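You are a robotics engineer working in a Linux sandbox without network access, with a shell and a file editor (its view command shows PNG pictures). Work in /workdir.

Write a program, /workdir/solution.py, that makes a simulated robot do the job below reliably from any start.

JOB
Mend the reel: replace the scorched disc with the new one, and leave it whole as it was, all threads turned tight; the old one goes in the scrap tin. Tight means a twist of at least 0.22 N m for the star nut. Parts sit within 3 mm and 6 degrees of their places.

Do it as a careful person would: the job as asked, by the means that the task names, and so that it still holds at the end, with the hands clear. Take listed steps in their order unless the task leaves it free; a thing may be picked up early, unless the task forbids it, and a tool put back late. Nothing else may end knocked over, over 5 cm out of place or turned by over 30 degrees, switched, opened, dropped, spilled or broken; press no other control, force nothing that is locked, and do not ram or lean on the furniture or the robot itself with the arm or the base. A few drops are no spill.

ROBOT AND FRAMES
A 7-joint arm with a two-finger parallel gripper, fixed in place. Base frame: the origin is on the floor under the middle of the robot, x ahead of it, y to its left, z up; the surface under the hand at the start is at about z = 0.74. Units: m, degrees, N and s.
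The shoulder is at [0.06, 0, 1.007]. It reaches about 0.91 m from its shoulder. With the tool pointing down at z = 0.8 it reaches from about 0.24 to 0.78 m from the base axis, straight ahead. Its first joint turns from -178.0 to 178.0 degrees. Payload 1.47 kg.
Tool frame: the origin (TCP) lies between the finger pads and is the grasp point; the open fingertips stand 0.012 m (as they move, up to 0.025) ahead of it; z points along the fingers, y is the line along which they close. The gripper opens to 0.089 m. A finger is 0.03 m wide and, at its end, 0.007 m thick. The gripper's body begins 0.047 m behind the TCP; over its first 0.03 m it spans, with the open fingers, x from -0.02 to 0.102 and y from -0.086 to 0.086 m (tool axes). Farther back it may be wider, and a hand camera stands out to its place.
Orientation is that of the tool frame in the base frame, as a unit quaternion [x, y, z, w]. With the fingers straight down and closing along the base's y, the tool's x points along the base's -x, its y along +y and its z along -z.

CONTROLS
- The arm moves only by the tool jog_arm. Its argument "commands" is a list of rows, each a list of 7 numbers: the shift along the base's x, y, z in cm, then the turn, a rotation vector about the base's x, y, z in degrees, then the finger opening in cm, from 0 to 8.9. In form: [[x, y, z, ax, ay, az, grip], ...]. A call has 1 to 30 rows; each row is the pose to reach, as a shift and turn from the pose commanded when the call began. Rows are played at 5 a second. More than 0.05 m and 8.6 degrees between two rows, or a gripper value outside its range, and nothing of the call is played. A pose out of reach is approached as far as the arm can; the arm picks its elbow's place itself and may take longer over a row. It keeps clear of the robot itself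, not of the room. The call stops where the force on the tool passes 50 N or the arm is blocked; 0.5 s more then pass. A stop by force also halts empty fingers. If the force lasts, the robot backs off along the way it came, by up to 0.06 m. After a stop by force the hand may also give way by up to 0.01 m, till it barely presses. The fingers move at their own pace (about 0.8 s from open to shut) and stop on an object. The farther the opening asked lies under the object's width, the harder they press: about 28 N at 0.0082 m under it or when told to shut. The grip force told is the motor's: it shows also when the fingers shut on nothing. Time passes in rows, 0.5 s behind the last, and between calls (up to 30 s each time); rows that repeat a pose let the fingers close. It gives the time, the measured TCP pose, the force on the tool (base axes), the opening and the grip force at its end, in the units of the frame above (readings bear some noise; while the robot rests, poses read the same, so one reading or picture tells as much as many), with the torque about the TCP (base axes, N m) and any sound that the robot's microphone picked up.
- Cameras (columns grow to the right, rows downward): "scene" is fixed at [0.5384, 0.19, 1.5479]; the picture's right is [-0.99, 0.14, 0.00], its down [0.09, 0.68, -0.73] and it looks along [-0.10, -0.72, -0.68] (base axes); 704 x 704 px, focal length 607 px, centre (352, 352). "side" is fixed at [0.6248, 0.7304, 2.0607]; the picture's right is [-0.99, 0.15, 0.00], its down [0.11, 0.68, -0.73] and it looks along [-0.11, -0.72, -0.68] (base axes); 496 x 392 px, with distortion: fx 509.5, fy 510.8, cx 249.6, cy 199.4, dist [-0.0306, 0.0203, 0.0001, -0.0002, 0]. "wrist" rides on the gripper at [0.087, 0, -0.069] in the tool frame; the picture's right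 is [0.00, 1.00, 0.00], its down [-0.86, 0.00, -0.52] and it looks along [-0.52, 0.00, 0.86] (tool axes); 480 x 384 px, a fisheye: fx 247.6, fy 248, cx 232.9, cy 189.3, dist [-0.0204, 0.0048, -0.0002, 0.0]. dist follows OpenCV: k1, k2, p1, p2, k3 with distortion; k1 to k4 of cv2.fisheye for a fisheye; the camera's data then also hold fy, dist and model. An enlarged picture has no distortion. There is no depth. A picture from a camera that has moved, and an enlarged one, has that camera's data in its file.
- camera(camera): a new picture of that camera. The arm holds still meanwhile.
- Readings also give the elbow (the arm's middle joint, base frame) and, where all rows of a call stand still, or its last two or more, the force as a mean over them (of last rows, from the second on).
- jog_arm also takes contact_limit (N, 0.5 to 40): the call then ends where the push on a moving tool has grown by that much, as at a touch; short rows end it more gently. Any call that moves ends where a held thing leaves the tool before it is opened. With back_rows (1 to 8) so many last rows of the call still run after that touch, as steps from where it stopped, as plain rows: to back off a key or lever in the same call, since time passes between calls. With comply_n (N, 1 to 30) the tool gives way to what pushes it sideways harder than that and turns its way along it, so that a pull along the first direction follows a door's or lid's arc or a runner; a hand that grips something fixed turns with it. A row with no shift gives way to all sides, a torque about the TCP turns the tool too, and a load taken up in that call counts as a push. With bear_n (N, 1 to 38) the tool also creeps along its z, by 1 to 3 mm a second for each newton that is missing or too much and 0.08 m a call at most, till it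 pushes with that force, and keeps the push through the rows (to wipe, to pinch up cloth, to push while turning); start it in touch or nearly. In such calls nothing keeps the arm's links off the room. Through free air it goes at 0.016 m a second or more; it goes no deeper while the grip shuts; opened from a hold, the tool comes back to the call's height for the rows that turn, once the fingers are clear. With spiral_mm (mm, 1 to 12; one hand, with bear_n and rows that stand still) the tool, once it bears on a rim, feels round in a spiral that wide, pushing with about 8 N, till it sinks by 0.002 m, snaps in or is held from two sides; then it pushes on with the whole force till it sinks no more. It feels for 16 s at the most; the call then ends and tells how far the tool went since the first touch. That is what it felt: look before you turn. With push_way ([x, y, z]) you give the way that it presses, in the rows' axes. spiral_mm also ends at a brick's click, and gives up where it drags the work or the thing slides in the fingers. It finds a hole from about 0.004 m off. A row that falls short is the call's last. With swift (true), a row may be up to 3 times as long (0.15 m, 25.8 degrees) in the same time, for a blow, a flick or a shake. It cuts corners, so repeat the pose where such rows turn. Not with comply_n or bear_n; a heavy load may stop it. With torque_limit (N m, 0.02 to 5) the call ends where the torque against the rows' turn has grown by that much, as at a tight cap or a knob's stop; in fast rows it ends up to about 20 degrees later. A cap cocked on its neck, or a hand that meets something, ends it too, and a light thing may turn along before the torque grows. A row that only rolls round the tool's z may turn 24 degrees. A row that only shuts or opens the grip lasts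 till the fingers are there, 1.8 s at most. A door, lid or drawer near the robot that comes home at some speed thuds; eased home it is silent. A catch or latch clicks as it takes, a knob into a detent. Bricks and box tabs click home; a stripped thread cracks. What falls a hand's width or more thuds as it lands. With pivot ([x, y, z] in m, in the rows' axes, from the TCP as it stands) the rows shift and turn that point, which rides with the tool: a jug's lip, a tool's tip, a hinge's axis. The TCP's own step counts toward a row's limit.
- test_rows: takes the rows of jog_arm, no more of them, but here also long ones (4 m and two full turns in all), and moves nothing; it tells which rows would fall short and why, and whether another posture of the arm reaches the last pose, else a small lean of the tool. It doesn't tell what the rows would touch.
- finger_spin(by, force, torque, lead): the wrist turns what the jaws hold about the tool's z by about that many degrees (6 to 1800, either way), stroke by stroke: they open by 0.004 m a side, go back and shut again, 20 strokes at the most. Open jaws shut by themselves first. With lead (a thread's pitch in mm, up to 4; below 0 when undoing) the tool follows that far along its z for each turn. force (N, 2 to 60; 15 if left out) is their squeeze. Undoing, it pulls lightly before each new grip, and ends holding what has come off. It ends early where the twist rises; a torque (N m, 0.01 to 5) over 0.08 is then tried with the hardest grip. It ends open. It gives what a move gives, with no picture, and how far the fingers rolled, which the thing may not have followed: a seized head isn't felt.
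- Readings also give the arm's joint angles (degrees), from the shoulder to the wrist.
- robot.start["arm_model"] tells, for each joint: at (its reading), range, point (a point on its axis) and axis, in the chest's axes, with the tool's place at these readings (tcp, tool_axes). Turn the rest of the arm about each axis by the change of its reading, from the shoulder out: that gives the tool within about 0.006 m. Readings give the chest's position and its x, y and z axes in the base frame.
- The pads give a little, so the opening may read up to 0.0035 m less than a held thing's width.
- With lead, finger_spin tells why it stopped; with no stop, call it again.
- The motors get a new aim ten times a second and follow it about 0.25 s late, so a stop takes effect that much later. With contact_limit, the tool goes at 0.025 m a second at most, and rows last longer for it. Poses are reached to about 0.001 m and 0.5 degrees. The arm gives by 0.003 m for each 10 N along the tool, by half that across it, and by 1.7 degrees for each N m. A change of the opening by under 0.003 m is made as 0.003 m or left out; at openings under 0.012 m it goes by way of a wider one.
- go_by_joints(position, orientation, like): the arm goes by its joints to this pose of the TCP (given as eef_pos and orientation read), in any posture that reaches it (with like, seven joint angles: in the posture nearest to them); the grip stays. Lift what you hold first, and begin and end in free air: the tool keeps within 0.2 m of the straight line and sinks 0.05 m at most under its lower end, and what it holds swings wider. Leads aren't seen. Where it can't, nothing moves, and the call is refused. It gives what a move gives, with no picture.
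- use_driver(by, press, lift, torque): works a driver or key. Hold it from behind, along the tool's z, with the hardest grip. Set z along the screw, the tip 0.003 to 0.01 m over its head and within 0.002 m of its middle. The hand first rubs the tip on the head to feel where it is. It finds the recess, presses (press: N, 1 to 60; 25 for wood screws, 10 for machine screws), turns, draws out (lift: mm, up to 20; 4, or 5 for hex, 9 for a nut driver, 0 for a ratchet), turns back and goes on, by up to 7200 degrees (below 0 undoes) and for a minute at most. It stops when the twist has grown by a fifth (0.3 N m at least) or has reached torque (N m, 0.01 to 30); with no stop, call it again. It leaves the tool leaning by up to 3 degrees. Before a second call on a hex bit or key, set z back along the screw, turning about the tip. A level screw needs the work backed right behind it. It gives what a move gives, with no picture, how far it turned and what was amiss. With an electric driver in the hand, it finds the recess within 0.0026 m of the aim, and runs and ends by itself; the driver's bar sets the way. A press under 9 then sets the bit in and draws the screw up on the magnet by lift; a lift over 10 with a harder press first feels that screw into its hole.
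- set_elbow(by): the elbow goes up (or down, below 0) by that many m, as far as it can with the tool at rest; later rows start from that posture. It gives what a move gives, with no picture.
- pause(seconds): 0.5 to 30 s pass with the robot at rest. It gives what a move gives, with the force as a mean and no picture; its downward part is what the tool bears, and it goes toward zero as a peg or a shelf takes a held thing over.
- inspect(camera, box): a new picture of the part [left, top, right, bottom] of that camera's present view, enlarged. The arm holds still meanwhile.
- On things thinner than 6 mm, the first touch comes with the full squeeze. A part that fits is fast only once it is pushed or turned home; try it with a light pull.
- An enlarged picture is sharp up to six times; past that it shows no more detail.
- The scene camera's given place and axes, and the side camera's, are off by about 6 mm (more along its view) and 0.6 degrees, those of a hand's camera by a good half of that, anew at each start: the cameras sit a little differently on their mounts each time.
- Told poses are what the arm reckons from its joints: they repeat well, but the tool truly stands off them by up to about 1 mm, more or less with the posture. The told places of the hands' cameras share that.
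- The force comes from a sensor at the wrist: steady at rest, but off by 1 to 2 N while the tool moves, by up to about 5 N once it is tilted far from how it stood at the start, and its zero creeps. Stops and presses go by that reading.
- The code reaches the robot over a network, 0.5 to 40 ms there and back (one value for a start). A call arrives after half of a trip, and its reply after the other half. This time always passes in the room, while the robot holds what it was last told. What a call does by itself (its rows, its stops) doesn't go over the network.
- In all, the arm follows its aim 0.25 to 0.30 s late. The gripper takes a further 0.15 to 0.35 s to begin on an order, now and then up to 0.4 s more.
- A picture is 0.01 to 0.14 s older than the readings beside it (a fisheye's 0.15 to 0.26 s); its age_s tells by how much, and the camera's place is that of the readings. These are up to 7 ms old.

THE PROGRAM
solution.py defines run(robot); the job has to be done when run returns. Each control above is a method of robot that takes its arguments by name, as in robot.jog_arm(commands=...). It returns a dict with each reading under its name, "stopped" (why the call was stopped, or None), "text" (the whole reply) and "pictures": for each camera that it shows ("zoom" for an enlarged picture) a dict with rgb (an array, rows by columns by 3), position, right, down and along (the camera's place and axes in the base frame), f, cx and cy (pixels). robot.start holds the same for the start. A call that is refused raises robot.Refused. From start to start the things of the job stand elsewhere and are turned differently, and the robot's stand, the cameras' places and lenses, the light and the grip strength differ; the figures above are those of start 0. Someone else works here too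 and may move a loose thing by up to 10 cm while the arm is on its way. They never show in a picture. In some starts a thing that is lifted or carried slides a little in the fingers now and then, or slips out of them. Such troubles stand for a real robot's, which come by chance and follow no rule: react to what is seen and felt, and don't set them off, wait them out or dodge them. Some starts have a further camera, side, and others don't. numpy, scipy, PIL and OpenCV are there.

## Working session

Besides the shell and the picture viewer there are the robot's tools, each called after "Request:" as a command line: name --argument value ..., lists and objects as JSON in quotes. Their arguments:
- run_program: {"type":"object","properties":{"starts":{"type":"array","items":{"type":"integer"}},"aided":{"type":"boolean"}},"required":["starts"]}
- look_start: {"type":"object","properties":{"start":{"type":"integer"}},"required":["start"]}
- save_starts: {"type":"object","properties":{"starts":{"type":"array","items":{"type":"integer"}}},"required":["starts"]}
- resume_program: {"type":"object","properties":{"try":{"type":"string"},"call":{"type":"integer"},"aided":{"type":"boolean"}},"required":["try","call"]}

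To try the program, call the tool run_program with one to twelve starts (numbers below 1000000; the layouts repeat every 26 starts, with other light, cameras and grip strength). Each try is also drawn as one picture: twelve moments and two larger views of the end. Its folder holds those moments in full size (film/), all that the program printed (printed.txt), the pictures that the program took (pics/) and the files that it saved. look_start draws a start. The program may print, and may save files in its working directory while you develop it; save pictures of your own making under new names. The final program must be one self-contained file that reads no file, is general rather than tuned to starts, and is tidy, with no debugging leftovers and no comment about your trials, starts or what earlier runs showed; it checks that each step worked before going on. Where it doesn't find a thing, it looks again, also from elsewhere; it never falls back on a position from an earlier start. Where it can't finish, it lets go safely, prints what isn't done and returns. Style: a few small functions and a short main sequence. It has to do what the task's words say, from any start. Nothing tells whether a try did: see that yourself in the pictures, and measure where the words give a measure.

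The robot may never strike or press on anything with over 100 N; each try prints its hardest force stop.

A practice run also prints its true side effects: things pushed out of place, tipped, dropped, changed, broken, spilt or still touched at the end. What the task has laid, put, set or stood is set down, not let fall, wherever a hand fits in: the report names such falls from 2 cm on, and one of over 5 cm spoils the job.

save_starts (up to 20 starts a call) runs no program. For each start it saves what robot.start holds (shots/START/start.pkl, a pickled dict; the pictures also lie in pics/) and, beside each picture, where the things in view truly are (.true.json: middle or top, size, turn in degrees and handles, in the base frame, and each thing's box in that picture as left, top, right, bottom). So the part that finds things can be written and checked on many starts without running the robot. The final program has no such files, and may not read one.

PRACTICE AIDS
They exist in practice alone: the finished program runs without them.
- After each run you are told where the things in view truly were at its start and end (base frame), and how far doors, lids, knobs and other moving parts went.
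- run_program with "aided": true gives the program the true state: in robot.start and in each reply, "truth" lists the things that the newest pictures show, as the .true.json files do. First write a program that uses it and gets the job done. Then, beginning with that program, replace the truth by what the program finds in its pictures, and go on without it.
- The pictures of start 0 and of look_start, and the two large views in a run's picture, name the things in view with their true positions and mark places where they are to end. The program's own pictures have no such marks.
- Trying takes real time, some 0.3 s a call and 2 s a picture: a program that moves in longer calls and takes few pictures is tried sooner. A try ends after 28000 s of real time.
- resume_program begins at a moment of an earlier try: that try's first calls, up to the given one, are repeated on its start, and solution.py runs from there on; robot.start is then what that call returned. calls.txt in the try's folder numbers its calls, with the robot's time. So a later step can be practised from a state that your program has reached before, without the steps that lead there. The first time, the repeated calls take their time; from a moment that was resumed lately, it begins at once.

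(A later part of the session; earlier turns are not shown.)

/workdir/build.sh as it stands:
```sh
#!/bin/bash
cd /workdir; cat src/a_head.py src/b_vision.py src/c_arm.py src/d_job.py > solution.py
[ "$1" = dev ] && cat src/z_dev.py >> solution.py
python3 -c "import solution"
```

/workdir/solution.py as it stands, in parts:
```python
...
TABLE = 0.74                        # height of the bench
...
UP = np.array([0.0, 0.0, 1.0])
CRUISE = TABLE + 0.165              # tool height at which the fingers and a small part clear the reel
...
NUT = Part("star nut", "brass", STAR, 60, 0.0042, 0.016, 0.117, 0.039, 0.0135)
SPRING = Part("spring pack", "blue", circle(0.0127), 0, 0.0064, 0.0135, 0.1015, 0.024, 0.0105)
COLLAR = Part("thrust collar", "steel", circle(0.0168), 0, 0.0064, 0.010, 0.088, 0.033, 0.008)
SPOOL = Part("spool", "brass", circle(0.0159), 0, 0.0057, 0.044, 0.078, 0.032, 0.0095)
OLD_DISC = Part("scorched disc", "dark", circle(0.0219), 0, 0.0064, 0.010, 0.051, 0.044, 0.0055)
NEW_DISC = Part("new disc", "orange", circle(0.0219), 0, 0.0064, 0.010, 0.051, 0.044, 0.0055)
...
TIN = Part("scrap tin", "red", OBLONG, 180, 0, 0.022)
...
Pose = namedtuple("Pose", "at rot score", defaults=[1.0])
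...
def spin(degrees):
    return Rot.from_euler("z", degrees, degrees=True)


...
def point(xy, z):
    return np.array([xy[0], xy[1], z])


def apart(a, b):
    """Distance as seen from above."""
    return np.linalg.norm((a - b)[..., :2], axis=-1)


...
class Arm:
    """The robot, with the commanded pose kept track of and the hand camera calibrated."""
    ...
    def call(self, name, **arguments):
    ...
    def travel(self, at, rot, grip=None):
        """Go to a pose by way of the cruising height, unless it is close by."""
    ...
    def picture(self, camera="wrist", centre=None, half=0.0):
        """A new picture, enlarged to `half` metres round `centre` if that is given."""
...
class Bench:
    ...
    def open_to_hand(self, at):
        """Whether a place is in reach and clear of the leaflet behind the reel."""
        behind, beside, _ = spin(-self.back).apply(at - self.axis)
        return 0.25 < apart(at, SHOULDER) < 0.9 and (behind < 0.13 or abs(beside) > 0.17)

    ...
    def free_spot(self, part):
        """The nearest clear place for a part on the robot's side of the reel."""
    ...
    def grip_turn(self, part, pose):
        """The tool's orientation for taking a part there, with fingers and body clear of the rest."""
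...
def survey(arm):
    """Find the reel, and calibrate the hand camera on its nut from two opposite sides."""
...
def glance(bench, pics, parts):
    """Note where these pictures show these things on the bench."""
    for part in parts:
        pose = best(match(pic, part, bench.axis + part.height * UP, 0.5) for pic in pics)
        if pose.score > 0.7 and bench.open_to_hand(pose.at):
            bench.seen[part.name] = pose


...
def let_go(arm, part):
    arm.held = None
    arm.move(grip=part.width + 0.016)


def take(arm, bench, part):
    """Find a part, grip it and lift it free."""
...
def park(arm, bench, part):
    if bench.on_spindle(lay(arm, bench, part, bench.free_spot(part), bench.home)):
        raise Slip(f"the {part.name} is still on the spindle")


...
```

```bash
cd /workdir; cat > dev/x_drop.py <<'E'


def _truth(arm, name):
    for cam in ('wrist', 'scene', 'side'):
        if cam not in arm.cameras: continue
        r = arm.call('camera', camera=cam)
        for t in r['truth']:
            if t['name'] == name: return t
def _job(robot):
    arm = Arm(robot); bench = survey(arm)
    glance(bench, robot.start["pictures"].values(), (TIN, NEW_DISC))
    rng = np.random.default_rng(int(abs(robot.start['eef_pos'][0]) * 1e5))
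    global find
    def find(arm, bench, part):
        pose = bench.seen[part.name]; rot = bench.grip_turn(part, pose)
        arm.travel(pose.at + 0.055 * UP, rot, part.width + .02); return pose
    out = []
    for part, name in ((NUT, 'star nut'), (SPRING, 'spring pack'), (COLLAR, 'thrust collar'), (SPOOL, 'reel spool'), (OLD_DISC, 'scorched disc'), (NEW_DISC, 'new disc')):
        if part is NEW_DISC:
            t = [t for t in robot.start['truth'] if t['name'] == name]
            if not t: break
            bench.seen[part.name] = Pose(point(t[0]['centre'], TABLE + part.height), spin(0))
        for k in range(4):
            try:
                take(arm, bench, part)
                h = CRUISE + .03 * (part is SPOOL); a, b = point(bench.axis, h), point(bench.free_spot(part).at, h)
                if k % 2: a, b = b, a
                arm.travel(a, bench.home)
                n = int(np.ceil(np.linalg.norm(b - a) / .04)); r0 = rng.integers(0, n + 2)
                rows = [[*(100 * (b - a) * min(1, (i + 1) / n)), 0, 0, 0, 100 * (part.width + (0.008 if i >= r0 - 1 else -.01))] for i in range(n + 3)]
                arm.held = None; arm.call('jog_arm', commands=np.array(rows).tolist()); arm.at = b; arm.grip = part.width + .008
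                arm.call('pause', seconds=2); arm.travel(point(bench.axis + spin(bench.back).apply([-.08, 0, 0]), 1.0), bench.home, .089)
                t = _truth(arm, name)
            except Trouble as e:
                out.append(f'{name}: {e}'); 
                if arm.held: let_go(arm, part)
                break
            if t is None: out.append(f'{name} k{k} r{r0}/{n} unseen'); bench.seen.pop(part.name); break
            c = np.array(t['centre']); rel = spin(-bench.back).apply(c - bench.axis)
            out.append(f"{name} k{k} r{r0}/{n} at {np.round(rel * 1000)} tilt {t['tilt']} pic {_STATE['n']}")
            top = t['foot_top_z'][1] - .012 * (part is SPOOL)
            bench.seen[part.name] = Pose(point(c, top), spin(t['yaw']))
            if 3 < t['tilt'] < 177 or (t['tilt'] > 90 and part in (SPOOL, NUT)) or not bench.open_to_hand(c) or apart(c, bench.axis) > .3:
                arm.travel(point(c, max(top + .11, CRUISE)), bench.home); arm.picture(centre=point(c, top), half=.11)
                if apart(c, bench.axis) < .02: break
                break
        else:
            try:
                take(arm, bench, part); park(arm, bench, part)
            except Trouble as e: out.append(str(e))
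    open('drops.txt', 'w').write('\n'.join(out) + '\n')
_run = _job
E
./build.sh dev; cat dev/x_drop.py >> solution.py; python3 -c "import solution"
```

```text
(no output)
```

Request:
run_program --starts '[1,3,4,9,13,19,22,23]' --aided true

```text
start 1: the program ran to its end; ended at 283 s after 182 calls; force stops 0; side effects: none; picture: runs/018_start1/film.png
truly, at the start (base frame, m): new disc middle [0.613, -0.003, 0.745], turned 113.0 degrees; reel spool middle [0.66, 0.2, 0.802], turned -90.0 degrees; thrust collar middle [0.66, 0.2, 0.823], turned -90.0 degrees; spring pack middle [0.66, 0.2, 0.834], turned -90.0 degrees; star nut middle [0.66, 0.2, 0.849], turned -90.0 degrees; scrap top [0.717, -0.026, 0.744], turned -96.0 degrees
truly, at the end (base frame, m): new disc middle [0.462, 0.067, 0.745], turned -136.0 degrees; reel spool middle [0.66, 0.2, 0.802], turned -90.0 degrees; thrust collar middle [0.628, 0.214, 0.811], turned 0.0 degrees; spring pack middle [0.567, 0.191, 0.747], turned -23.0 degrees; star nut middle [0.558, 0.233, 0.748], turned 144.0 degrees; scrap top [0.717, -0.026, 0.744], turned -96.0 degrees; scrap tin middle [0.717, -0.026, 0.751], turned -96.0 degrees

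start 3: the program ran to its end; ended at 292 s after 190 calls; force stops 0; side effects: rl disc on the floor; picture: runs/018_start3/film.png
truly, at the start (base frame, m): new disc middle [0.638, 0.117, 0.745], turned -14.0 degrees; reel spool middle [0.66, 0.3, 0.802], turned -90.0 degrees; thrust collar middle [0.66, 0.3, 0.823], turned -90.0 degrees; spring pack middle [0.66, 0.3, 0.834], turned -90.0 degrees; star nut middle [0.66, 0.3, 0.849], turned -90.0 degrees; scrap top [0.764, 0.028, 0.744], turned -123.0 degrees
truly, at the end (base frame, m): new disc middle [0.539, -1.693, 0.022], turned -94.0 degrees; reel spool middle [0.661, 0.3, 0.802], turned -89.0 degrees; thrust collar middle [0.629, 0.314, 0.811], turned -146.0 degrees; spring pack middle [0.534, 0.277, 0.747], turned -87.0 degrees; star nut middle [0.553, 0.307, 0.748], turned -158.0 degrees; scrap top [0.764, 0.028, 0.744], turned -123.0 degrees
Traceback (most recent call last):
  File "solution.py", line 904, in run
    _run(_Proxy(robot))
    ~~~~^^^^^^^^^^^^^^^
  File "solution.py", line 955, in _job
    arm.travel(point(c, max(top + .11, CRUISE)), bench.home); arm.picture(centre=point(c, top), half=.11)
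    ~~~~~~~~~~^^^^^^^^^^^^^^^^^^^^^^^^^^^^^^^^^^^^^^^^^^^^^^
  File "solution.py", line 388, in travel
    raise Slip(f"the way was cut short ({stopped})")
<run_path>.Slip: the way was cut short (out of reach)

start 4: the program ran to its end; ended at 403 s after 257 calls; force stops 0; side effects: rl plate was dropped, not set down; picture: runs/018_start4/film.png
truly, at the start (base frame, m): new disc middle [0.664, 0.108, 0.745], turned 79.0 degrees; reel spool middle [0.66, 0.25, 0.802], turned -90.0 degrees; thrust collar middle [0.66, 0.25, 0.823], turned -90.0 degrees; spring pack middle [0.66, 0.25, 0.834], turned -90.0 degrees; star nut middle [0.66, 0.25, 0.849], turned -90.0 degrees; scrap top [0.665, -0.085, 0.744], turned -115.0 degrees
truly, at the end (base frame, m): new disc middle [0.641, 0.226, 0.825], turned 16.0 degrees; reel spool middle [0.661, 0.25, 0.802], turned -89.0 degrees; thrust collar middle [0.508, 0.308, 0.745], turned 154.0 degrees; spring pack middle [0.474, 0.226, 0.752], turned 173.0 degrees; star nut middle [0.625, 0.245, 0.814], turned 85.0 degrees; scrap top [0.665, -0.085, 0.744], turned -115.0 degrees; leaflet middle [0.892, 0.255, 0.873], turned -87.0 degrees; scrap tin middle [0.665, -0.085, 0.751], turned -115.0 degrees

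start 9: the program ran to its end; ended at 453 s after 295 calls; force stops 0; side effects: rl disc worn was dropped, not set down; rl nut was dropped, not set down; rl spool was dropped, not set down; picture: runs/018_start9/film.png
truly, at the start (base frame, m): new disc middle [0.449, -0.453, 0.745], turned 146.0 degrees; reel spool middle [0.608, -0.325, 0.802], turned -135.0 degrees; thrust collar middle [0.608, -0.325, 0.823], turned -135.0 degrees; spring pack middle [0.608, -0.325, 0.834], turned -135.0 degrees; star nut middle [0.608, -0.325, 0.849], turned -135.0 degrees; scrap top [0.429, -0.624, 0.744], turned -130.0 degrees; scrap tin middle [0.429, -0.624, 0.751], turned -130.0 degrees
truly, at the end (base frame, m): brass ratchet middle [0.608, -0.325, 0.776], turned -135.0 degrees; new disc middle [0.482, -0.453, 0.745], turned 105.0 degrees; reel spool middle [0.345, -0.251, 0.767], turned -71.0 degrees; thrust collar middle [0.759, -0.15, 0.745], turned -139.0 degrees; spring pack middle [0.251, -0.213, 0.752], turned 1.0 degrees; star nut middle [0.545, -0.238, 0.748], turned -124.0 degrees; scorched disc middle [0.5, -0.357, 0.762], turned 135.0 degrees; scrap top [0.429, -0.624, 0.744], turned -130.0 degrees; scrap tin middle [0.429, -0.624, 0.751], turned -130.0 degrees; leaflet middle [0.865, -0.575, 0.873], turned -127.0 degrees

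start 13: the program ran to its end; ended at 486 s after 311 calls; force stops 0; side effects: rl disc worn was dropped, not set down; rl spool was dropped, not set down; rl nut was dropped, not set down; rl plate was dropped, not set down; picture: runs/018_start13/film.png
truly, at the start (base frame, m): new disc middle [0.623, 0.175, 0.745], turned -101.0 degrees; reel spool middle [0.66, 0.35, 0.802], turned -90.0 degrees; thrust collar middle [0.66, 0.35, 0.823], turned -90.0 degrees; spring pack middle [0.66, 0.35, 0.834], turned -90.0 degrees; star nut middle [0.66, 0.35, 0.849], turned -90.0 degrees; scrap top [0.632, 0.014, 0.744], turned -74.0 degrees
truly, at the end (base frame, m): brass ratchet middle [0.66, 0.35, 0.776], turned -89.0 degrees; new disc middle [0.662, 0.191, 0.745], turned -97.0 degrees; reel spool middle [0.525, 0.245, 0.774], turned -89.0 degrees; thrust collar middle [0.529, 0.3, 0.745], turned -113.0 degrees; spring pack middle [0.484, 0.335, 0.752], turned -107.0 degrees; star nut middle [0.577, 0.449, 0.748], turned -26.0 degrees; scorched disc middle [0.563, 0.396, 0.745], turned -122.0 degrees; scrap top [0.632, 0.014, 0.744], turned -74.0 degrees; scrap tin middle [0.632, 0.014, 0.751], turned -74.0 degrees; leaflet middle [0.954, 0.341, 0.873], turned -104.0 degrees

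start 19: the program ran to its end; ended at 343 s after 223 calls; force stops 0; side effects: rl nut was dropped, not set down; rl plate was dropped, not set down; picture: runs/018_start19/film.png
truly, at the start (base frame, m): new disc middle [0.507, -0.033, 0.745], turned -5.0 degrees; reel spool middle [0.66, 0.1, 0.802], turned -90.0 degrees; thrust collar middle [0.66, 0.1, 0.823], turned -90.0 degrees; spring pack middle [0.66, 0.1, 0.834], turned -90.0 degrees; star nut middle [0.66, 0.1, 0.849], turned -90.0 degrees; scrap top [0.642, -0.157, 0.744], turned -36.0 degrees; scrap tin middle [0.642, -0.157, 0.751], turned -36.0 degrees
truly, at the end (base frame, m): new disc middle [0.507, -0.033, 0.745], turned -5.0 degrees; reel spool middle [0.632, 0.115, 0.837], turned -106.0 degrees; thrust collar middle [0.599, 0.244, 0.745], turned -88.0 degrees; spring pack middle [0.666, 0.196, 0.747], turned 64.0 degrees; star nut middle [0.52, 0.1, 0.748], turned 93.0 degrees; scrap top [0.642, -0.157, 0.744], turned -36.0 degrees; leaflet middle [0.898, 0.154, 0.873], turned -75.0 degrees; scrap tin middle [0.642, -0.157, 0.751], turned -36.0 degrees

start 22: the program ran to its end; ended at 566 s after 366 calls; force stops 0; side effects: rl disc worn was dropped, not set down; rl spool was dropped, not set down; rl plate was dropped, not set down; picture: runs/018_start22/film.png
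truly, at the start (base frame, m): new disc middle [0.691, 0.113, 0.745], turned 48.0 degrees; reel spool middle [0.66, 0.25, 0.802], turned -90.0 degrees; thrust collar middle [0.66, 0.25, 0.823], turned -90.0 degrees; spring pack middle [0.66, 0.25, 0.834], turned -90.0 degrees; star nut middle [0.66, 0.25, 0.849], turned -90.0 degrees; scrap top [0.668, -0.067, 0.744], turned -79.0 degrees
truly, at the end (base frame, m): brass ratchet middle [0.66, 0.25, 0.776], turned -89.0 degrees; new disc middle [0.575, 0.22, 0.759], turned -77.0 degrees; reel spool middle [0.551, 0.451, 0.768], turned -93.0 degrees; thrust collar middle [0.591, 0.099, 0.745], turned 13.0 degrees; spring pack middle [0.52, 0.25, 0.747], turned 81.0 degrees; star nut middle [0.336, 0.173, 0.76], turned -158.0 degrees; scorched disc middle [0.636, 0.226, 0.782], turned -92.0 degrees; scrap top [0.668, -0.071, 0.744], turned -78.0 degrees; scrap tin middle [0.668, -0.071, 0.751], turned -78.0 degrees; leaflet middle [0.916, 0.318, 0.873], turned -80.0 degrees

start 23: the program ran to its end; ended at 286 s after 190 calls; force stops 0; side effects: none; picture: runs/018_start23/film.png
truly, at the start (base frame, m): new disc middle [0.34, -0.396, 0.745], turned 19.0 degrees; reel spool middle [0.538, -0.396, 0.802], turned -135.0 degrees; thrust collar middle [0.538, -0.396, 0.823], turned -135.0 degrees; spring pack middle [0.538, -0.396, 0.834], turned -135.0 degrees; star nut middle [0.538, -0.396, 0.849], turned -135.0 degrees; scrap top [0.42, -0.557, 0.744], turned -144.0 degrees
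truly, at the end (base frame, m): new disc middle [0.481, -0.319, 0.756], turned -71.0 degrees; reel spool middle [0.538, -0.396, 0.802], turned -135.0 degrees; thrust collar middle [0.538, -0.396, 0.823], turned -135.0 degrees; spring pack middle [0.51, -0.368, 0.813], turned -140.0 degrees; star nut middle [0.339, -0.322, 0.748], turned -1.0 degrees; scrap top [0.42, -0.557, 0.744], turned -144.0 degrees; scrap tin middle [0.42, -0.557, 0.751], turned -144.0 degrees; leaflet middle [0.648, -0.675, 0.873], turned -137.0 degrees
```

```bash
cd /workdir; cat runs/018_*/drops.txt | sed 's/ pic.*//' | sort | awk '{print}' | sed 's/  */ /g' | cut -c1-70 | column -c 220
```

```text
bash: column: command not found
```

```bash
cd /workdir; cat runs/018_*/drops.txt | sed 's/ pic.*//; s/ k[0-9]//; s/\.//g; s/  */ /g; s/\[ /[/' | sort | awk '{k=$1" "$2; $1="";$2=""; a[k]=a[k]" |"$0} END{for(k in a) print k":"a[k]"\n"}' | sed 's/ at / /g; s/tilt /t/g; s/  */ /g'
```

```text
spring pack: | r0/4 [-94 -7 7] t0 | r0/4 [8 200 7] t0 | r1/4 [-127 -22 7] t0 | r1/4 [-186 -20 12] t90 | r1/4 [-39 1 73] t0 | r1/4 [-43 -19 73] t0 | r1/4 [6 95 7] t0 | r2/4 [-153 20 7] t0 | r3/4 [-104 -1 7] t0 | r4/4 [-1 0 95] t0 | r4/4 [-176 -13 12] t90 | r5/4 [-133 -8 7] t0

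something is: | in the way of the scorched disc

thrust collar: | r0/5 [-15 -222 5] t0 | r0/5 [-41 104 5] t0 | r1/5 [-38 -144 5] t0 | r2/5 [-143 36 5] t180 | r3/4 [-32 15 71] t180 | r3/5 [-161 31 5] t0 | r4/5 [-128 76 5] t0 | r5/4 [-41 150 5] t0 | r5/4 [-72 156 5] t0 | r5/5 [-152 -108 5] t0 | r5/5 [-180 52 5] t180 | r5/5 [-37 -31 71] t180 | r5/5 [-62 151 5] t0 | r5/5 [-64 157 5] t0 | r6/5 [-1 -0 83] t0 | r6/5 [-1 0 83] t0 | r6/5 [-72 -147 5] t0

new disc: | r0/4 [-10 -197 5] t180 | r0/4 [-9 -223 5] t180 | r0/4 [-94 16 16] t32 | r0/5 [-203 -129 5] t0 | r1/4 [-19 -24 85] t45 | r2/4 [-8 -167 5] t180 | r2/5 [-13 -252 5] t180 | r2/5 [-86 -30 19] t45 | r3/4 [-128 -0 5] t0 | r3/4 [10 -163 5] t0 | r3/5 [-132 -80 5] t0 | r3/5 [-138 43 5] t0 | r4/4 [-76 161 5] t0 | r4/4 [2 -166 5] t0 | r4/5 [-135 -81 5] t0 | r5/5 [-0 -197 5] t0 | r5/5 [6 -201 5] t0 | r6/5 [0 -0 46] t0

scorched disc: | r0/5 [-229 -51 5] t0 | r0/5 [-26 -23 42] t26 | r0/5 [-96 47 5] t180 | r1/5 [7 -140 5] t180 | r2/5 [-54 -99 22] t90 | r5/5 [-1 0 46] t0 | r6/5 [-181 83 5] t0 | r6/5 [-201 78 5] t180 | r6/5 [-92 -144 5] t0 | r6/5 [0 -1 46] t0

new disc:: | the fingers missed the new disc | the way was cut short (stopped in row 2: the held thing left the tool; the commanded pose is now the measured one)

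star nut:: | something is in the way of the star nut

reel spool:: | something is in the way of the spool | something is in the way of the spool | the fingers missed the spool | the spool left the fingers

reel spool: | r0/6 [-136 -104 34] t6 | r0/6 [-239 -132 27] t154 | r0/6 [-24 14 97] t62 | r5/6 [-150 -122 28] t0 | r6/6 [-112 200 28] t0

star nut: | r0/4 [-124 23 8] t0 | r0/4 [-125 24 8] t0 | r1/4 [-141 1 8] t180 | r1/4 [-325 -76 20] t90 | r1/4 [-41 2 74] t0 | r3/4 [-102 35 8] t180 | r3/4 [-106 18 8] t180 | r4/4 [-126 -25 8] t0 | r4/4 [-194 -85 8] t180 | r4/4 [-273 -1 8] t0 | r5/4 [-81 100 8] t180

spring pack:: | something is in the way of the spring pack | something is in the way of the spring pack | something is in the way of the spring pack | something is in the way of the spring pack

scorched disc:: | something is in the way of the scorched disc | something is in the way of the scorched disc | something is in the way of the scorched disc | something is in the way of the scorched disc

thrust collar:: | something is in the way of the thrust collar | the fingers missed the thrust collar | the fingers missed the thrust collar | the fingers missed the thrust collar
```

```bash
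cd /workdir; ls; cat build.sh; wc -l src/*.py; cat src/a_head.py
```

```text
build.sh
dev
mont.py
pics
runs
shots
show.sh
solution.py
src
start0
#!/bin/bash
cd /workdir; cat src/a_head.py src/b_vision.py src/c_arm.py src/d_job.py > solution.py
[ "$1" = dev ] && cat src/z_dev.py >> solution.py
python3 -c "import solution"
   96 src/a_head.py
  183 src/b_vision.py
  130 src/c_arm.py
  441 src/d_job.py
   61 src/z_dev.py
  911 total
"""Mend the reel: swap its scorched drag disc for the new one and screw it together again."""
from collections import namedtuple
from itertools import islice

import cv2
import numpy as np
from scipy.optimize import least_squares
from scipy.spatial.transform import Rotation as Rot

TABLE = 0.74                        # height of the bench
SHOULDER = np.array([0.06, 0.0, 1.007])
UP = np.array([0.0, 0.0, 1.0])
CRUISE = TABLE + 0.165              # tool height at which the fingers and a small part clear the reel
TIN_FLOOR = 0.004                   # over the bench
LEVELS = (0, 0.02, 0.032, 0.066)    # what a part may lie on: bench, board, back plate, spool
THREAD = 0.007                      # how far the nut goes down from the first turn till it is tight
PITCH = 0.00125
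STROKE = 240                        # degrees that the wrist turns the nut in one grip
TIGHT = 0.28                        # N m
TRIES = 8
ANGLES = np.radians(np.arange(0, 360, 4))

# outline: radii of the top face at ANGLES; period: turn after which it looks the same (0: round);
# height: top face over the bench when it lies there; seat: the same on the spindle;
# width: between the fingers; bite: how far the fingertips go under the top face.
Part = namedtuple("Part", "name colour outline period bore height seat width bite", defaults=[0] * 6)


def circle(radius):
    return np.full(len(ANGLES), radius)


STAR = 0.0190 + 0.0034 * np.cos(6 * ANGLES)
OBLONG = ((np.cos(ANGLES) / 0.065) ** 10 + (np.sin(ANGLES) / 0.05) ** 10) ** -0.1
NUT = Part("star nut", "brass", STAR, 60, 0.0042, 0.016, 0.117, 0.039, 0.0135)
SPRING = Part("spring pack", "blue", circle(0.0127), 0, 0.0064, 0.0135, 0.1015, 0.024, 0.0105)
COLLAR = Part("thrust collar", "steel", circle(0.0168), 0, 0.0064, 0.010, 0.088, 0.033, 0.008)
SPOOL = Part("spool", "brass", circle(0.0159), 0, 0.0057, 0.044, 0.078, 0.032, 0.0095)
OLD_DISC = Part("scorched disc", "dark", circle(0.0219), 0, 0.0064, 0.010, 0.051, 0.044, 0.0055)
NEW_DISC = Part("new disc", "orange", circle(0.0219), 0, 0.0064, 0.010, 0.051, 0.044, 0.0055)
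FLANGE = Part("spool", "maroon", circle(0.055), 0, 0, 0.032, 0.066)
TIN = Part("scrap tin", "red", OBLONG, 180, 0, 0.022)

# Tests on warmth (log of red over blue), redness (log of red over green) and brightness.
COLOURS = {
    "brass": lambda warm, red, value: (warm > 0.1) & (red < 0.75) & (value > 45),
    "blue": lambda warm, red, value: warm < -0.3,
    "steel": lambda warm, red, value: (abs(warm) < 0.55) & (value > 60),
    "dark": lambda warm, red, value: (value < 150) & (red < 0.6) & (warm > -0.3),
    "orange": lambda warm, red, value: (warm > 0.4) & (red < 0.65) & (value > 100),
    "maroon": lambda warm, red, value: (red > 0.25) & (red < 1.05) & (value < 135),
    "red": lambda warm, red, value: red > 0.9,
}

# Where a part's top face is, how it is turned, and how well its edges were seen (0 to 1).
Pose = namedtuple("Pose", "at rot score", defaults=[1.0])


class Trouble(Exception):
    """A step that could not be done."""


class Slip(Trouble):
    """A step that may work when the part is looked for and taken again."""


class Drop(Slip):
    """The held part has fallen out of the fingers."""


def spin(degrees):
    return Rot.from_euler("z", degrees, degrees=True)


def heading(rot):
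    x = rot.apply([1.0, 0.0, 0.0])
    return np.degrees(np.arctan2(x[1], x[0]))


def slant(rot):
    """How far a part is out of level, in degrees."""
    return np.degrees(np.arccos(np.clip(rot.apply(UP)[2], -1, 1)))


def wrap(angle, period=360):
    return (angle + period / 2) % period - period / 2


def point(xy, z):
    return np.array([xy[0], xy[1], z])


def apart(a, b):
    """Distance as seen from above."""
    return np.linalg.norm((a - b)[..., :2], axis=-1)
```

```bash
cd /workdir; cat src/b_vision.py; cat src/c_arm.py
```

```text
# ---------------------------------------------------------------- seeing

def project(pic, points):
    """Pixel places of points in the base frame."""
    d = np.asarray(points, float) - pic["position"]
    depth = np.maximum(d @ pic["along"], 1e-3)
    x, y = d @ pic["right"] / depth, d @ pic["down"] / depth
    r, k = np.hypot(x, y) + 1e-9, pic.get("dist")
    if pic.get("model") == "fisheye":
        t = np.arctan(r)
        scale = t * np.polyval([*k[::-1], 1], t * t) / r
    else:
        scale = 1 if k is None else np.polyval([k[4], k[1], k[0], 1], np.minimum(r * r, 1))
    return np.stack([pic["cx"] + pic["f"] * x * scale, pic["cy"] + pic.get("fy", pic["f"]) * y * scale], -1)


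def sample(pic, points, blur):
    """Colours at a grid of points, smoothed over `blur` metres, and which of them are in view."""
    uv = np.clip(project(pic, points) - 0.5, -9, 9999).astype(np.float32)
    distance = np.linalg.norm(points.mean((0, 1)) - pic["position"])
    image = cv2.GaussianBlur(pic["rgb"].astype(np.float32), (0, 0), max(0.3, blur * pic["f"] / distance))
    seen = ((uv > 0) & (uv < np.array(image.shape[1::-1]) - 1)).all(-1)
    return cv2.remap(image, uv[..., 0], uv[..., 1], cv2.INTER_LINEAR, borderMode=cv2.BORDER_REPLICATE), seen


def edges_of(part):
    """Points and outward normals, as complex numbers, of the rim and bore of a part's top face."""
    rings = [part.outline * np.exp(1j * ANGLES)] + [part.bore * np.exp(-1j * ANGLES)] * (part.bore > 0)
    normals = np.concatenate([-1j * (np.roll(ring, -1) - np.roll(ring, 1)) for ring in rings])
    return np.concatenate(rings), normals / abs(normals)


def has_colour(part, image):
    red, green, blue = np.moveaxis(image + 5, -1, 0)
    return COLOURS[part.colour](np.log(red / blue), np.log(red / green), image.max(-1))


def template(part, yaw, step, m):
    """The directions of a part's edges on a grid of that step, `m` cells to each side."""
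    points, normals = edges_of(part)
    weights = np.where(np.arange(len(points)) < len(ANGLES), 2.0, 1.0)
    turn = np.exp(1j * np.radians(yaw))
    cells, kernel = points * turn / step + m * (1 + 1j), np.zeros((2 * m + 1,) * 2, complex)
    np.add.at(kernel, (np.rint(cells.imag).astype(int), np.rint(cells.real).astype(int)),
              (normals * turn) ** 2 * weights / weights.sum())
    return kernel


def matches(pic, part, near, half):
    """Matches of a level part at the height of `near` and within `half` metres of it, the best first."""
    size = part.outline.max()
    step = size / (20 if half < 0.1 else 12)
    m = int(size / step) + 2
    grid = np.arange(-int(half / step) - m, int(half / step) + m + 1) * step
    places = near + np.stack([*np.meshgrid(grid, grid), np.zeros((len(grid),) * 2)], -1)
    image, seen = sample(pic, places, step / 2)
    dy, dx = np.gradient(cv2.GaussianBlur(np.log(image + 30), (0, 0), 0.8), axis=(0, 1))
    field = ((dx + 1j * dy) ** 2).sum(-1) * seen
    field /= abs(field) + 0.04 ** 2
    radii = np.hypot(*np.mgrid[-m:m + 1, -m:m + 1]) * step
    face = (radii > 1.2 * part.bore) & (radii < 0.95 * part.outline.min())
    tint = cv2.filter2D((has_colour(part, image) & seen).astype(np.float32), -1, face / face.sum())
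    yaws, layers = range(0, part.period or 1, 5), []
    for kernel in (template(part, yaw, step, m) for yaw in yaws):
        layers.append(cv2.filter2D(field.real, -1, kernel.real) + cv2.filter2D(field.imag, -1, kernel.imag))
    scores = np.pad((np.max(layers, 0) * np.clip(tint / 0.6, 0, 1))[m:-m, m:-m], m, constant_values=-1)
    while True:
        row, column = np.unravel_index(scores.argmax(), scores.shape)
        yaw = yaws[np.argmax([layer[row, column] for layer in layers])]
        yield Pose(places[row, column], spin(yaw), scores[row, column])
        scores[row - m:row + m, column - m:column + m] = -1


def match(pic, part, near, half):
    return next(matches(pic, part, near, half))


def best(poses):
    return max(poses, key=lambda pose: pose.score)


def flat(z):
    return np.stack([z.real, z.imag, np.zeros(z.shape)], -1)


def trace(pic, part, pose, reach):
    """Pixels of the strongest edges within `reach` of the posed outline, their directions and weights."""
    points, normals = edges_of(part)
    offsets = np.linspace(-reach, reach, 41)
    places = pose.at + flat(points[:, None] + normals[:, None] * offsets) @ pose.rot.as_matrix().T
    image, seen = sample(pic, places, 0.00015)
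    strength = np.linalg.norm(np.gradient(np.sqrt(image), axis=1), axis=2) * seen
    peak = strength.argmax(1)
    found = places[np.arange(len(points)), peak]
    pixels = project(pic, found)
    along = project(pic, found + pose.rot.apply(flat(normals * 1e-3j))) - pixels
    across = along[:, ::-1] * [1, -1] / np.linalg.norm(along, axis=1)[:, None]
    view = pose.at - pic["position"]
    shows_chamfer = pose.rot.apply(flat(normals)) @ view < -0.25 * np.linalg.norm(view)
    weights = ((peak > 0) & (peak < 40) & seen.all(1)) * np.where(shows_chamfer, 0.3, 1.0)
    return pixels, across * np.linalg.norm(view) / pic["f"], weights


def misfit(pic, part, pose, traced):
    """Gaps between the traced edges and the posed outline, scaled so that stray ones count little."""
    pixels, across, weights = traced
    gaps = ((project(pic, pose.at + pose.rot.apply(flat(edges_of(part)[0]))) - pixels) * across).sum(1) / 1e-4
    return weights * np.sign(gaps) * np.sqrt(np.log1p(gaps ** 2)) / 4


def nudge(pose, x):
    return Pose(pose.at + x[:3], Rot.from_rotvec(x[3:6]) * pose.rot)


def refine(pic, part, guess, height_doubt=0.0003, tilt_doubt=0.001):
    """Fit a pose to a part's edges; height and tilt may leave the guess by about their doubts."""
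    doubt = np.array([0.01, 0.01, height_doubt, tilt_doubt, tilt_doubt, 0.2 if part.period else 0.001])
    x = np.zeros(6)
    for reach in (0.002, 0.0012, 0.0008):
        traced = trace(pic, part, nudge(guess, x), reach)
        x = least_squares(lambda v: np.r_[misfit(pic, part, nudge(guess, v), traced), v / doubt], x, x_scale=doubt).x
    pose = nudge(guess, x)
    weights = traced[2]
    return pose._replace(score=np.mean(abs(misfit(pic, part, pose, traced)) < 0.35 * weights))


def on_sight_line(pic, at, z):
    """The point at height `z` that the camera sees in line with `at`."""
    ray = at - pic["position"]
    return at + ray * (z - at[2]) / ray[2]


def passing(pic, at, upright):
    """Where the line of sight through `at` comes closest to a vertical line."""
    ray = at - pic["position"]
    return at + ray * ((upright - at)[:2] @ ray[:2]) / (ray[:2] @ ray[:2])


def knob_line(pic, spool):
    """Heading of the line through the spool's two white knobs."""
    towards = np.angle(complex(*(pic["position"] - spool)[:2]))
    angles = towards + np.radians(np.arange(-105, 106))
    places = spool + flat(np.exp(1j * angles)[:, None] * np.linspace(0.036, 0.044, 5))
    image, seen = sample(pic, places, 0.0005)
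    white = (image.min(-1) * seen).mean(1)
    knob = (white > (np.median(white) + white.max()) / 2).astype(float)
    middle = np.convolve(knob, np.ones(21), "same").argmax()
    near = abs(np.arange(len(angles)) - middle) < 20
    return np.degrees(np.average(angles, weights=knob * near + 1e-9))


def remount(pic, mount):
    """A hand-camera picture with its camera shifted and turned by `mount`, in the tool's axes."""
    tool = pic["tool"]
    turn = Rot.from_rotvec(tool.apply(mount[3:]))
    axes = {name: turn.apply(pic[name]) for name in ("right", "down", "along")}
    return {**pic, **axes, "position": pic["position"] + tool.apply(mount[:3])}


def fit_mount(views, nut):
    """The hand camera's mounting error and the nut's pose that explain all views of the nut."""
    doubt = np.array([0.02, 0.02, 0.0001, 0.001, 0.001, 0.2] + [0.004] * 3 + [0.006] * 3)
    x = np.zeros(12)
    poses = [refine(pic, NUT, match(pic, NUT, nut.at, 0.025)._replace(rot=nut.rot), 0.004, 0.01) for pic in views]
    traces = [trace(pic, NUT, pose, 0.0008) for pic, pose in zip(views, poses)]

    def errors(v):
        gaps = [misfit(remount(pic, v[6:]), NUT, nudge(nut, v), traced) for pic, traced in zip(views, traces)]
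        return np.concatenate(gaps + [v / doubt])

    def offsets(v):
        gaps = [project(remount(pic, v[6:]), nut.at + v[:3]) - project(pic, pose.at) for pic, pose in zip(views, poses)]
        return np.concatenate(gaps + [v / doubt])

    x = least_squares(offsets, x, x_scale=doubt).x
    for _ in range(3):
        x = least_squares(errors, x, x_scale=doubt).x
        traces = [trace(remount(pic, x[6:]), NUT, nudge(nut, x), 0.0008) for pic in views]
    agreement = min(np.mean(abs(gaps) < 0.35 * traced[2])
                    for gaps, traced in zip(np.split(errors(x)[:-12], len(views)), traces))
    return x[6:], nudge(nut, x)._replace(score=agreement)


# ---------------------------------------------------------------- moving

def down(yaw, lean=0):
    """The tool pointing down, with its camera side at heading `yaw`, leaning about its y axis."""
    return spin(yaw) * Rot.from_euler("xy", [180, 0], degrees=True) * Rot.from_euler("y", lean, degrees=True)


def bearing(at):
    return np.degrees(np.arctan2(at[1] - SHOULDER[1], at[0] - SHOULDER[0]))


def wrist_angle(at, rot):
    return wrap(bearing(at) - heading(rot))


def reaches(at, rot):
    """Whether the arm's wrist, which is set back and inward from the tool, gets there."""
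    axis, out = rot.apply(UP), at - SHOULDER
    side = out - (out @ axis) * axis
    return np.linalg.norm(out - 0.247 * axis - 0.076 * side / np.linalg.norm(side)) < 0.645


def within_reach(at, rot):
    """The nearest place at that height, towards the robot, that the tool gets to."""
    inward = spin(bearing(at)).apply([-0.002, 0, 0])
    return next((at + n * inward for n in range(200) if reaches(at + n * inward, rot)), at)


def grasp_depth(part):
    """How far a held part's top face lies ahead of the TCP; the fingertips advance as they close."""
    return np.sqrt(0.055 ** 2 - (part.width / 2 - 0.009) ** 2) - 0.03 - part.bite


class Arm:
    """The robot, with the commanded pose kept track of and the hand camera calibrated."""

    def __init__(self, robot):
        self.robot, self.reading = robot, robot.start
        self.at, self.rot = self.measured()
        self.grip = 0.089
        self.mount = np.zeros(6)
        self.held = None
        self.cameras = sorted(robot.start["pictures"], key=lambda camera: camera != "wrist")

    def measured(self):
        return np.array(self.reading["eef_pos"]), Rot.from_quat(self.reading["orientation"])

    def call(self, name, **arguments):
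        reply = getattr(self.robot, name)(**arguments)
        if "eef_pos" in reply:
            self.reading = reply
        if self.held and self.reading["opening"] < self.held.width - 0.005:
            part, self.held = self.held, None
            self.at, self.rot = self.measured()
            raise Drop(f"the {part.name} left the fingers")
        return reply

    def unfold(self, at, rot):
        """Go through free air to a pose, in the plain elbow-up posture."""
        self.call("go_by_joints", position=at.tolist(), orientation=rot.as_quat().tolist(),
                  like=[float(bearing(at)), 10, 0, 95, 0, 75, float(wrist_angle(at, rot))])
        self.at, self.rot = at, rot

    def move(self, at=None, rot=None, grip=None, pace=0.04, roll=8, pivot=(0, 0, 0), hold=0, **limits):
        """Go straight to a pose, turning about the tool point `pivot`. Returns why it stopped, if it did."""
        at, rot = self.at if at is None else at, self.rot if rot is None else rot
        self.grip = self.grip if grip is None else min(grip, 0.089)
        at0, rot0 = self.at, self.rot
        yaw = wrap(bearing(at) - bearing(at0)) - wrist_angle(at, rot) + wrist_angle(at0, rot0)
        lean0, lean = [(r * down(heading(r)).inv()).as_rotvec() for r in (rot0, rot)]
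        start, way = at0 + rot0.apply(pivot), at + rot.apply(pivot) - at0 - rot0.apply(pivot)

        def on_the_way(share):
            turned = Rot.from_rotvec(lean0 + share * (lean - lean0)) * down(heading(rot0) + share * yaw)
            return start + share * way - turned.apply(pivot), turned

        count = np.ceil(max(1, np.linalg.norm(way) / pace, abs(yaw) / roll + np.linalg.norm(lean - lean0) / 0.14))
        shares = np.r_[np.arange(1, count + 1) / count, np.ones(hold)]
        for batch in np.array_split(shares, np.ceil(len(shares) / 30)):
            rows = [[*(100 * (p - self.at)), *(r * self.rot.inv()).as_rotvec(degrees=True), 100 * self.grip]
                    for p, r in map(on_the_way, batch)]
            reply = self.call("jog_arm", commands=np.array(rows).tolist(), **limits)
            self.at, self.rot = on_the_way(batch[-1])
            stopped = reply["stopped"] or ("out of reach" in reply["text"] and "out of reach")
            if stopped:
                self.at, self.rot = self.measured()
                if "row's line" in stopped and np.linalg.norm(way) > 0.002:
                    self.at, self.rot = on_the_way(np.clip((self.at - at0) @ way / (way @ way), 0, 1))
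                return stopped
        if "bear_n" in limits:
            self.at, self.rot = self.measured()
        return None

    def shift(self, height, **options):
        return self.move(self.at + height * UP, **options)

    def travel(self, at, rot, grip=None):
        """Go to a pose by way of the cruising height, unless it is close by."""
        legs = [(at, rot)]
        if apart(at, self.at) > 0.02 or (rot * self.rot.inv()).magnitude() > 0.3:
            height = CRUISE + 0.03 * (self.held is SPOOL)
            legs = [(point(self.at, max(height, self.at[2])), self.rot), (point(at, max(height, at[2])), rot)] + legs
        for place, turn in legs:
            place = within_reach(place, turn)
            if np.linalg.norm(place - self.at) > 0.0005 or (turn * self.rot.inv()).magnitude() > 0.005 or grip:
                stopped, grip = self.move(place, turn, grip), None
                if stopped:
                    raise Slip(f"the way was cut short ({stopped})")

    def picture(self, camera="wrist", centre=None, half=0.0):
        """A new picture, enlarged to `half` metres round `centre` if that is given."""
        self.call("pause", seconds=0.5)
        if centre is None:
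            pic = self.call("camera", camera=camera)["pictures"][camera]
        else:
            pic = self.call("inspect", camera=camera, box=self.box(centre, half))["pictures"]["zoom"]
        return remount({**pic, "tool": self.measured()[1]}, self.mount) if camera == "wrist" else pic

    def box(self, centre, half):
        """The part of the hand camera's view that shows `half` metres round a point."""
        start = self.robot.start
        at, rot = self.measured()
        as_at_start = start["eef_pos"] + (Rot.from_quat(start["orientation"]) * rot.inv()).apply(
            centre + flat(half * np.exp(1j * ANGLES)) - at)
        pixels = project(start["pictures"]["wrist"], as_at_start)
        size = start["pictures"]["wrist"]["rgb"].shape[1::-1]
        low = np.clip(pixels.min(0) - 8, 0, np.array(size) - 40)
        return [int(v) for v in (*low, *np.clip(pixels.max(0) + 8, low + 40, size))]
```

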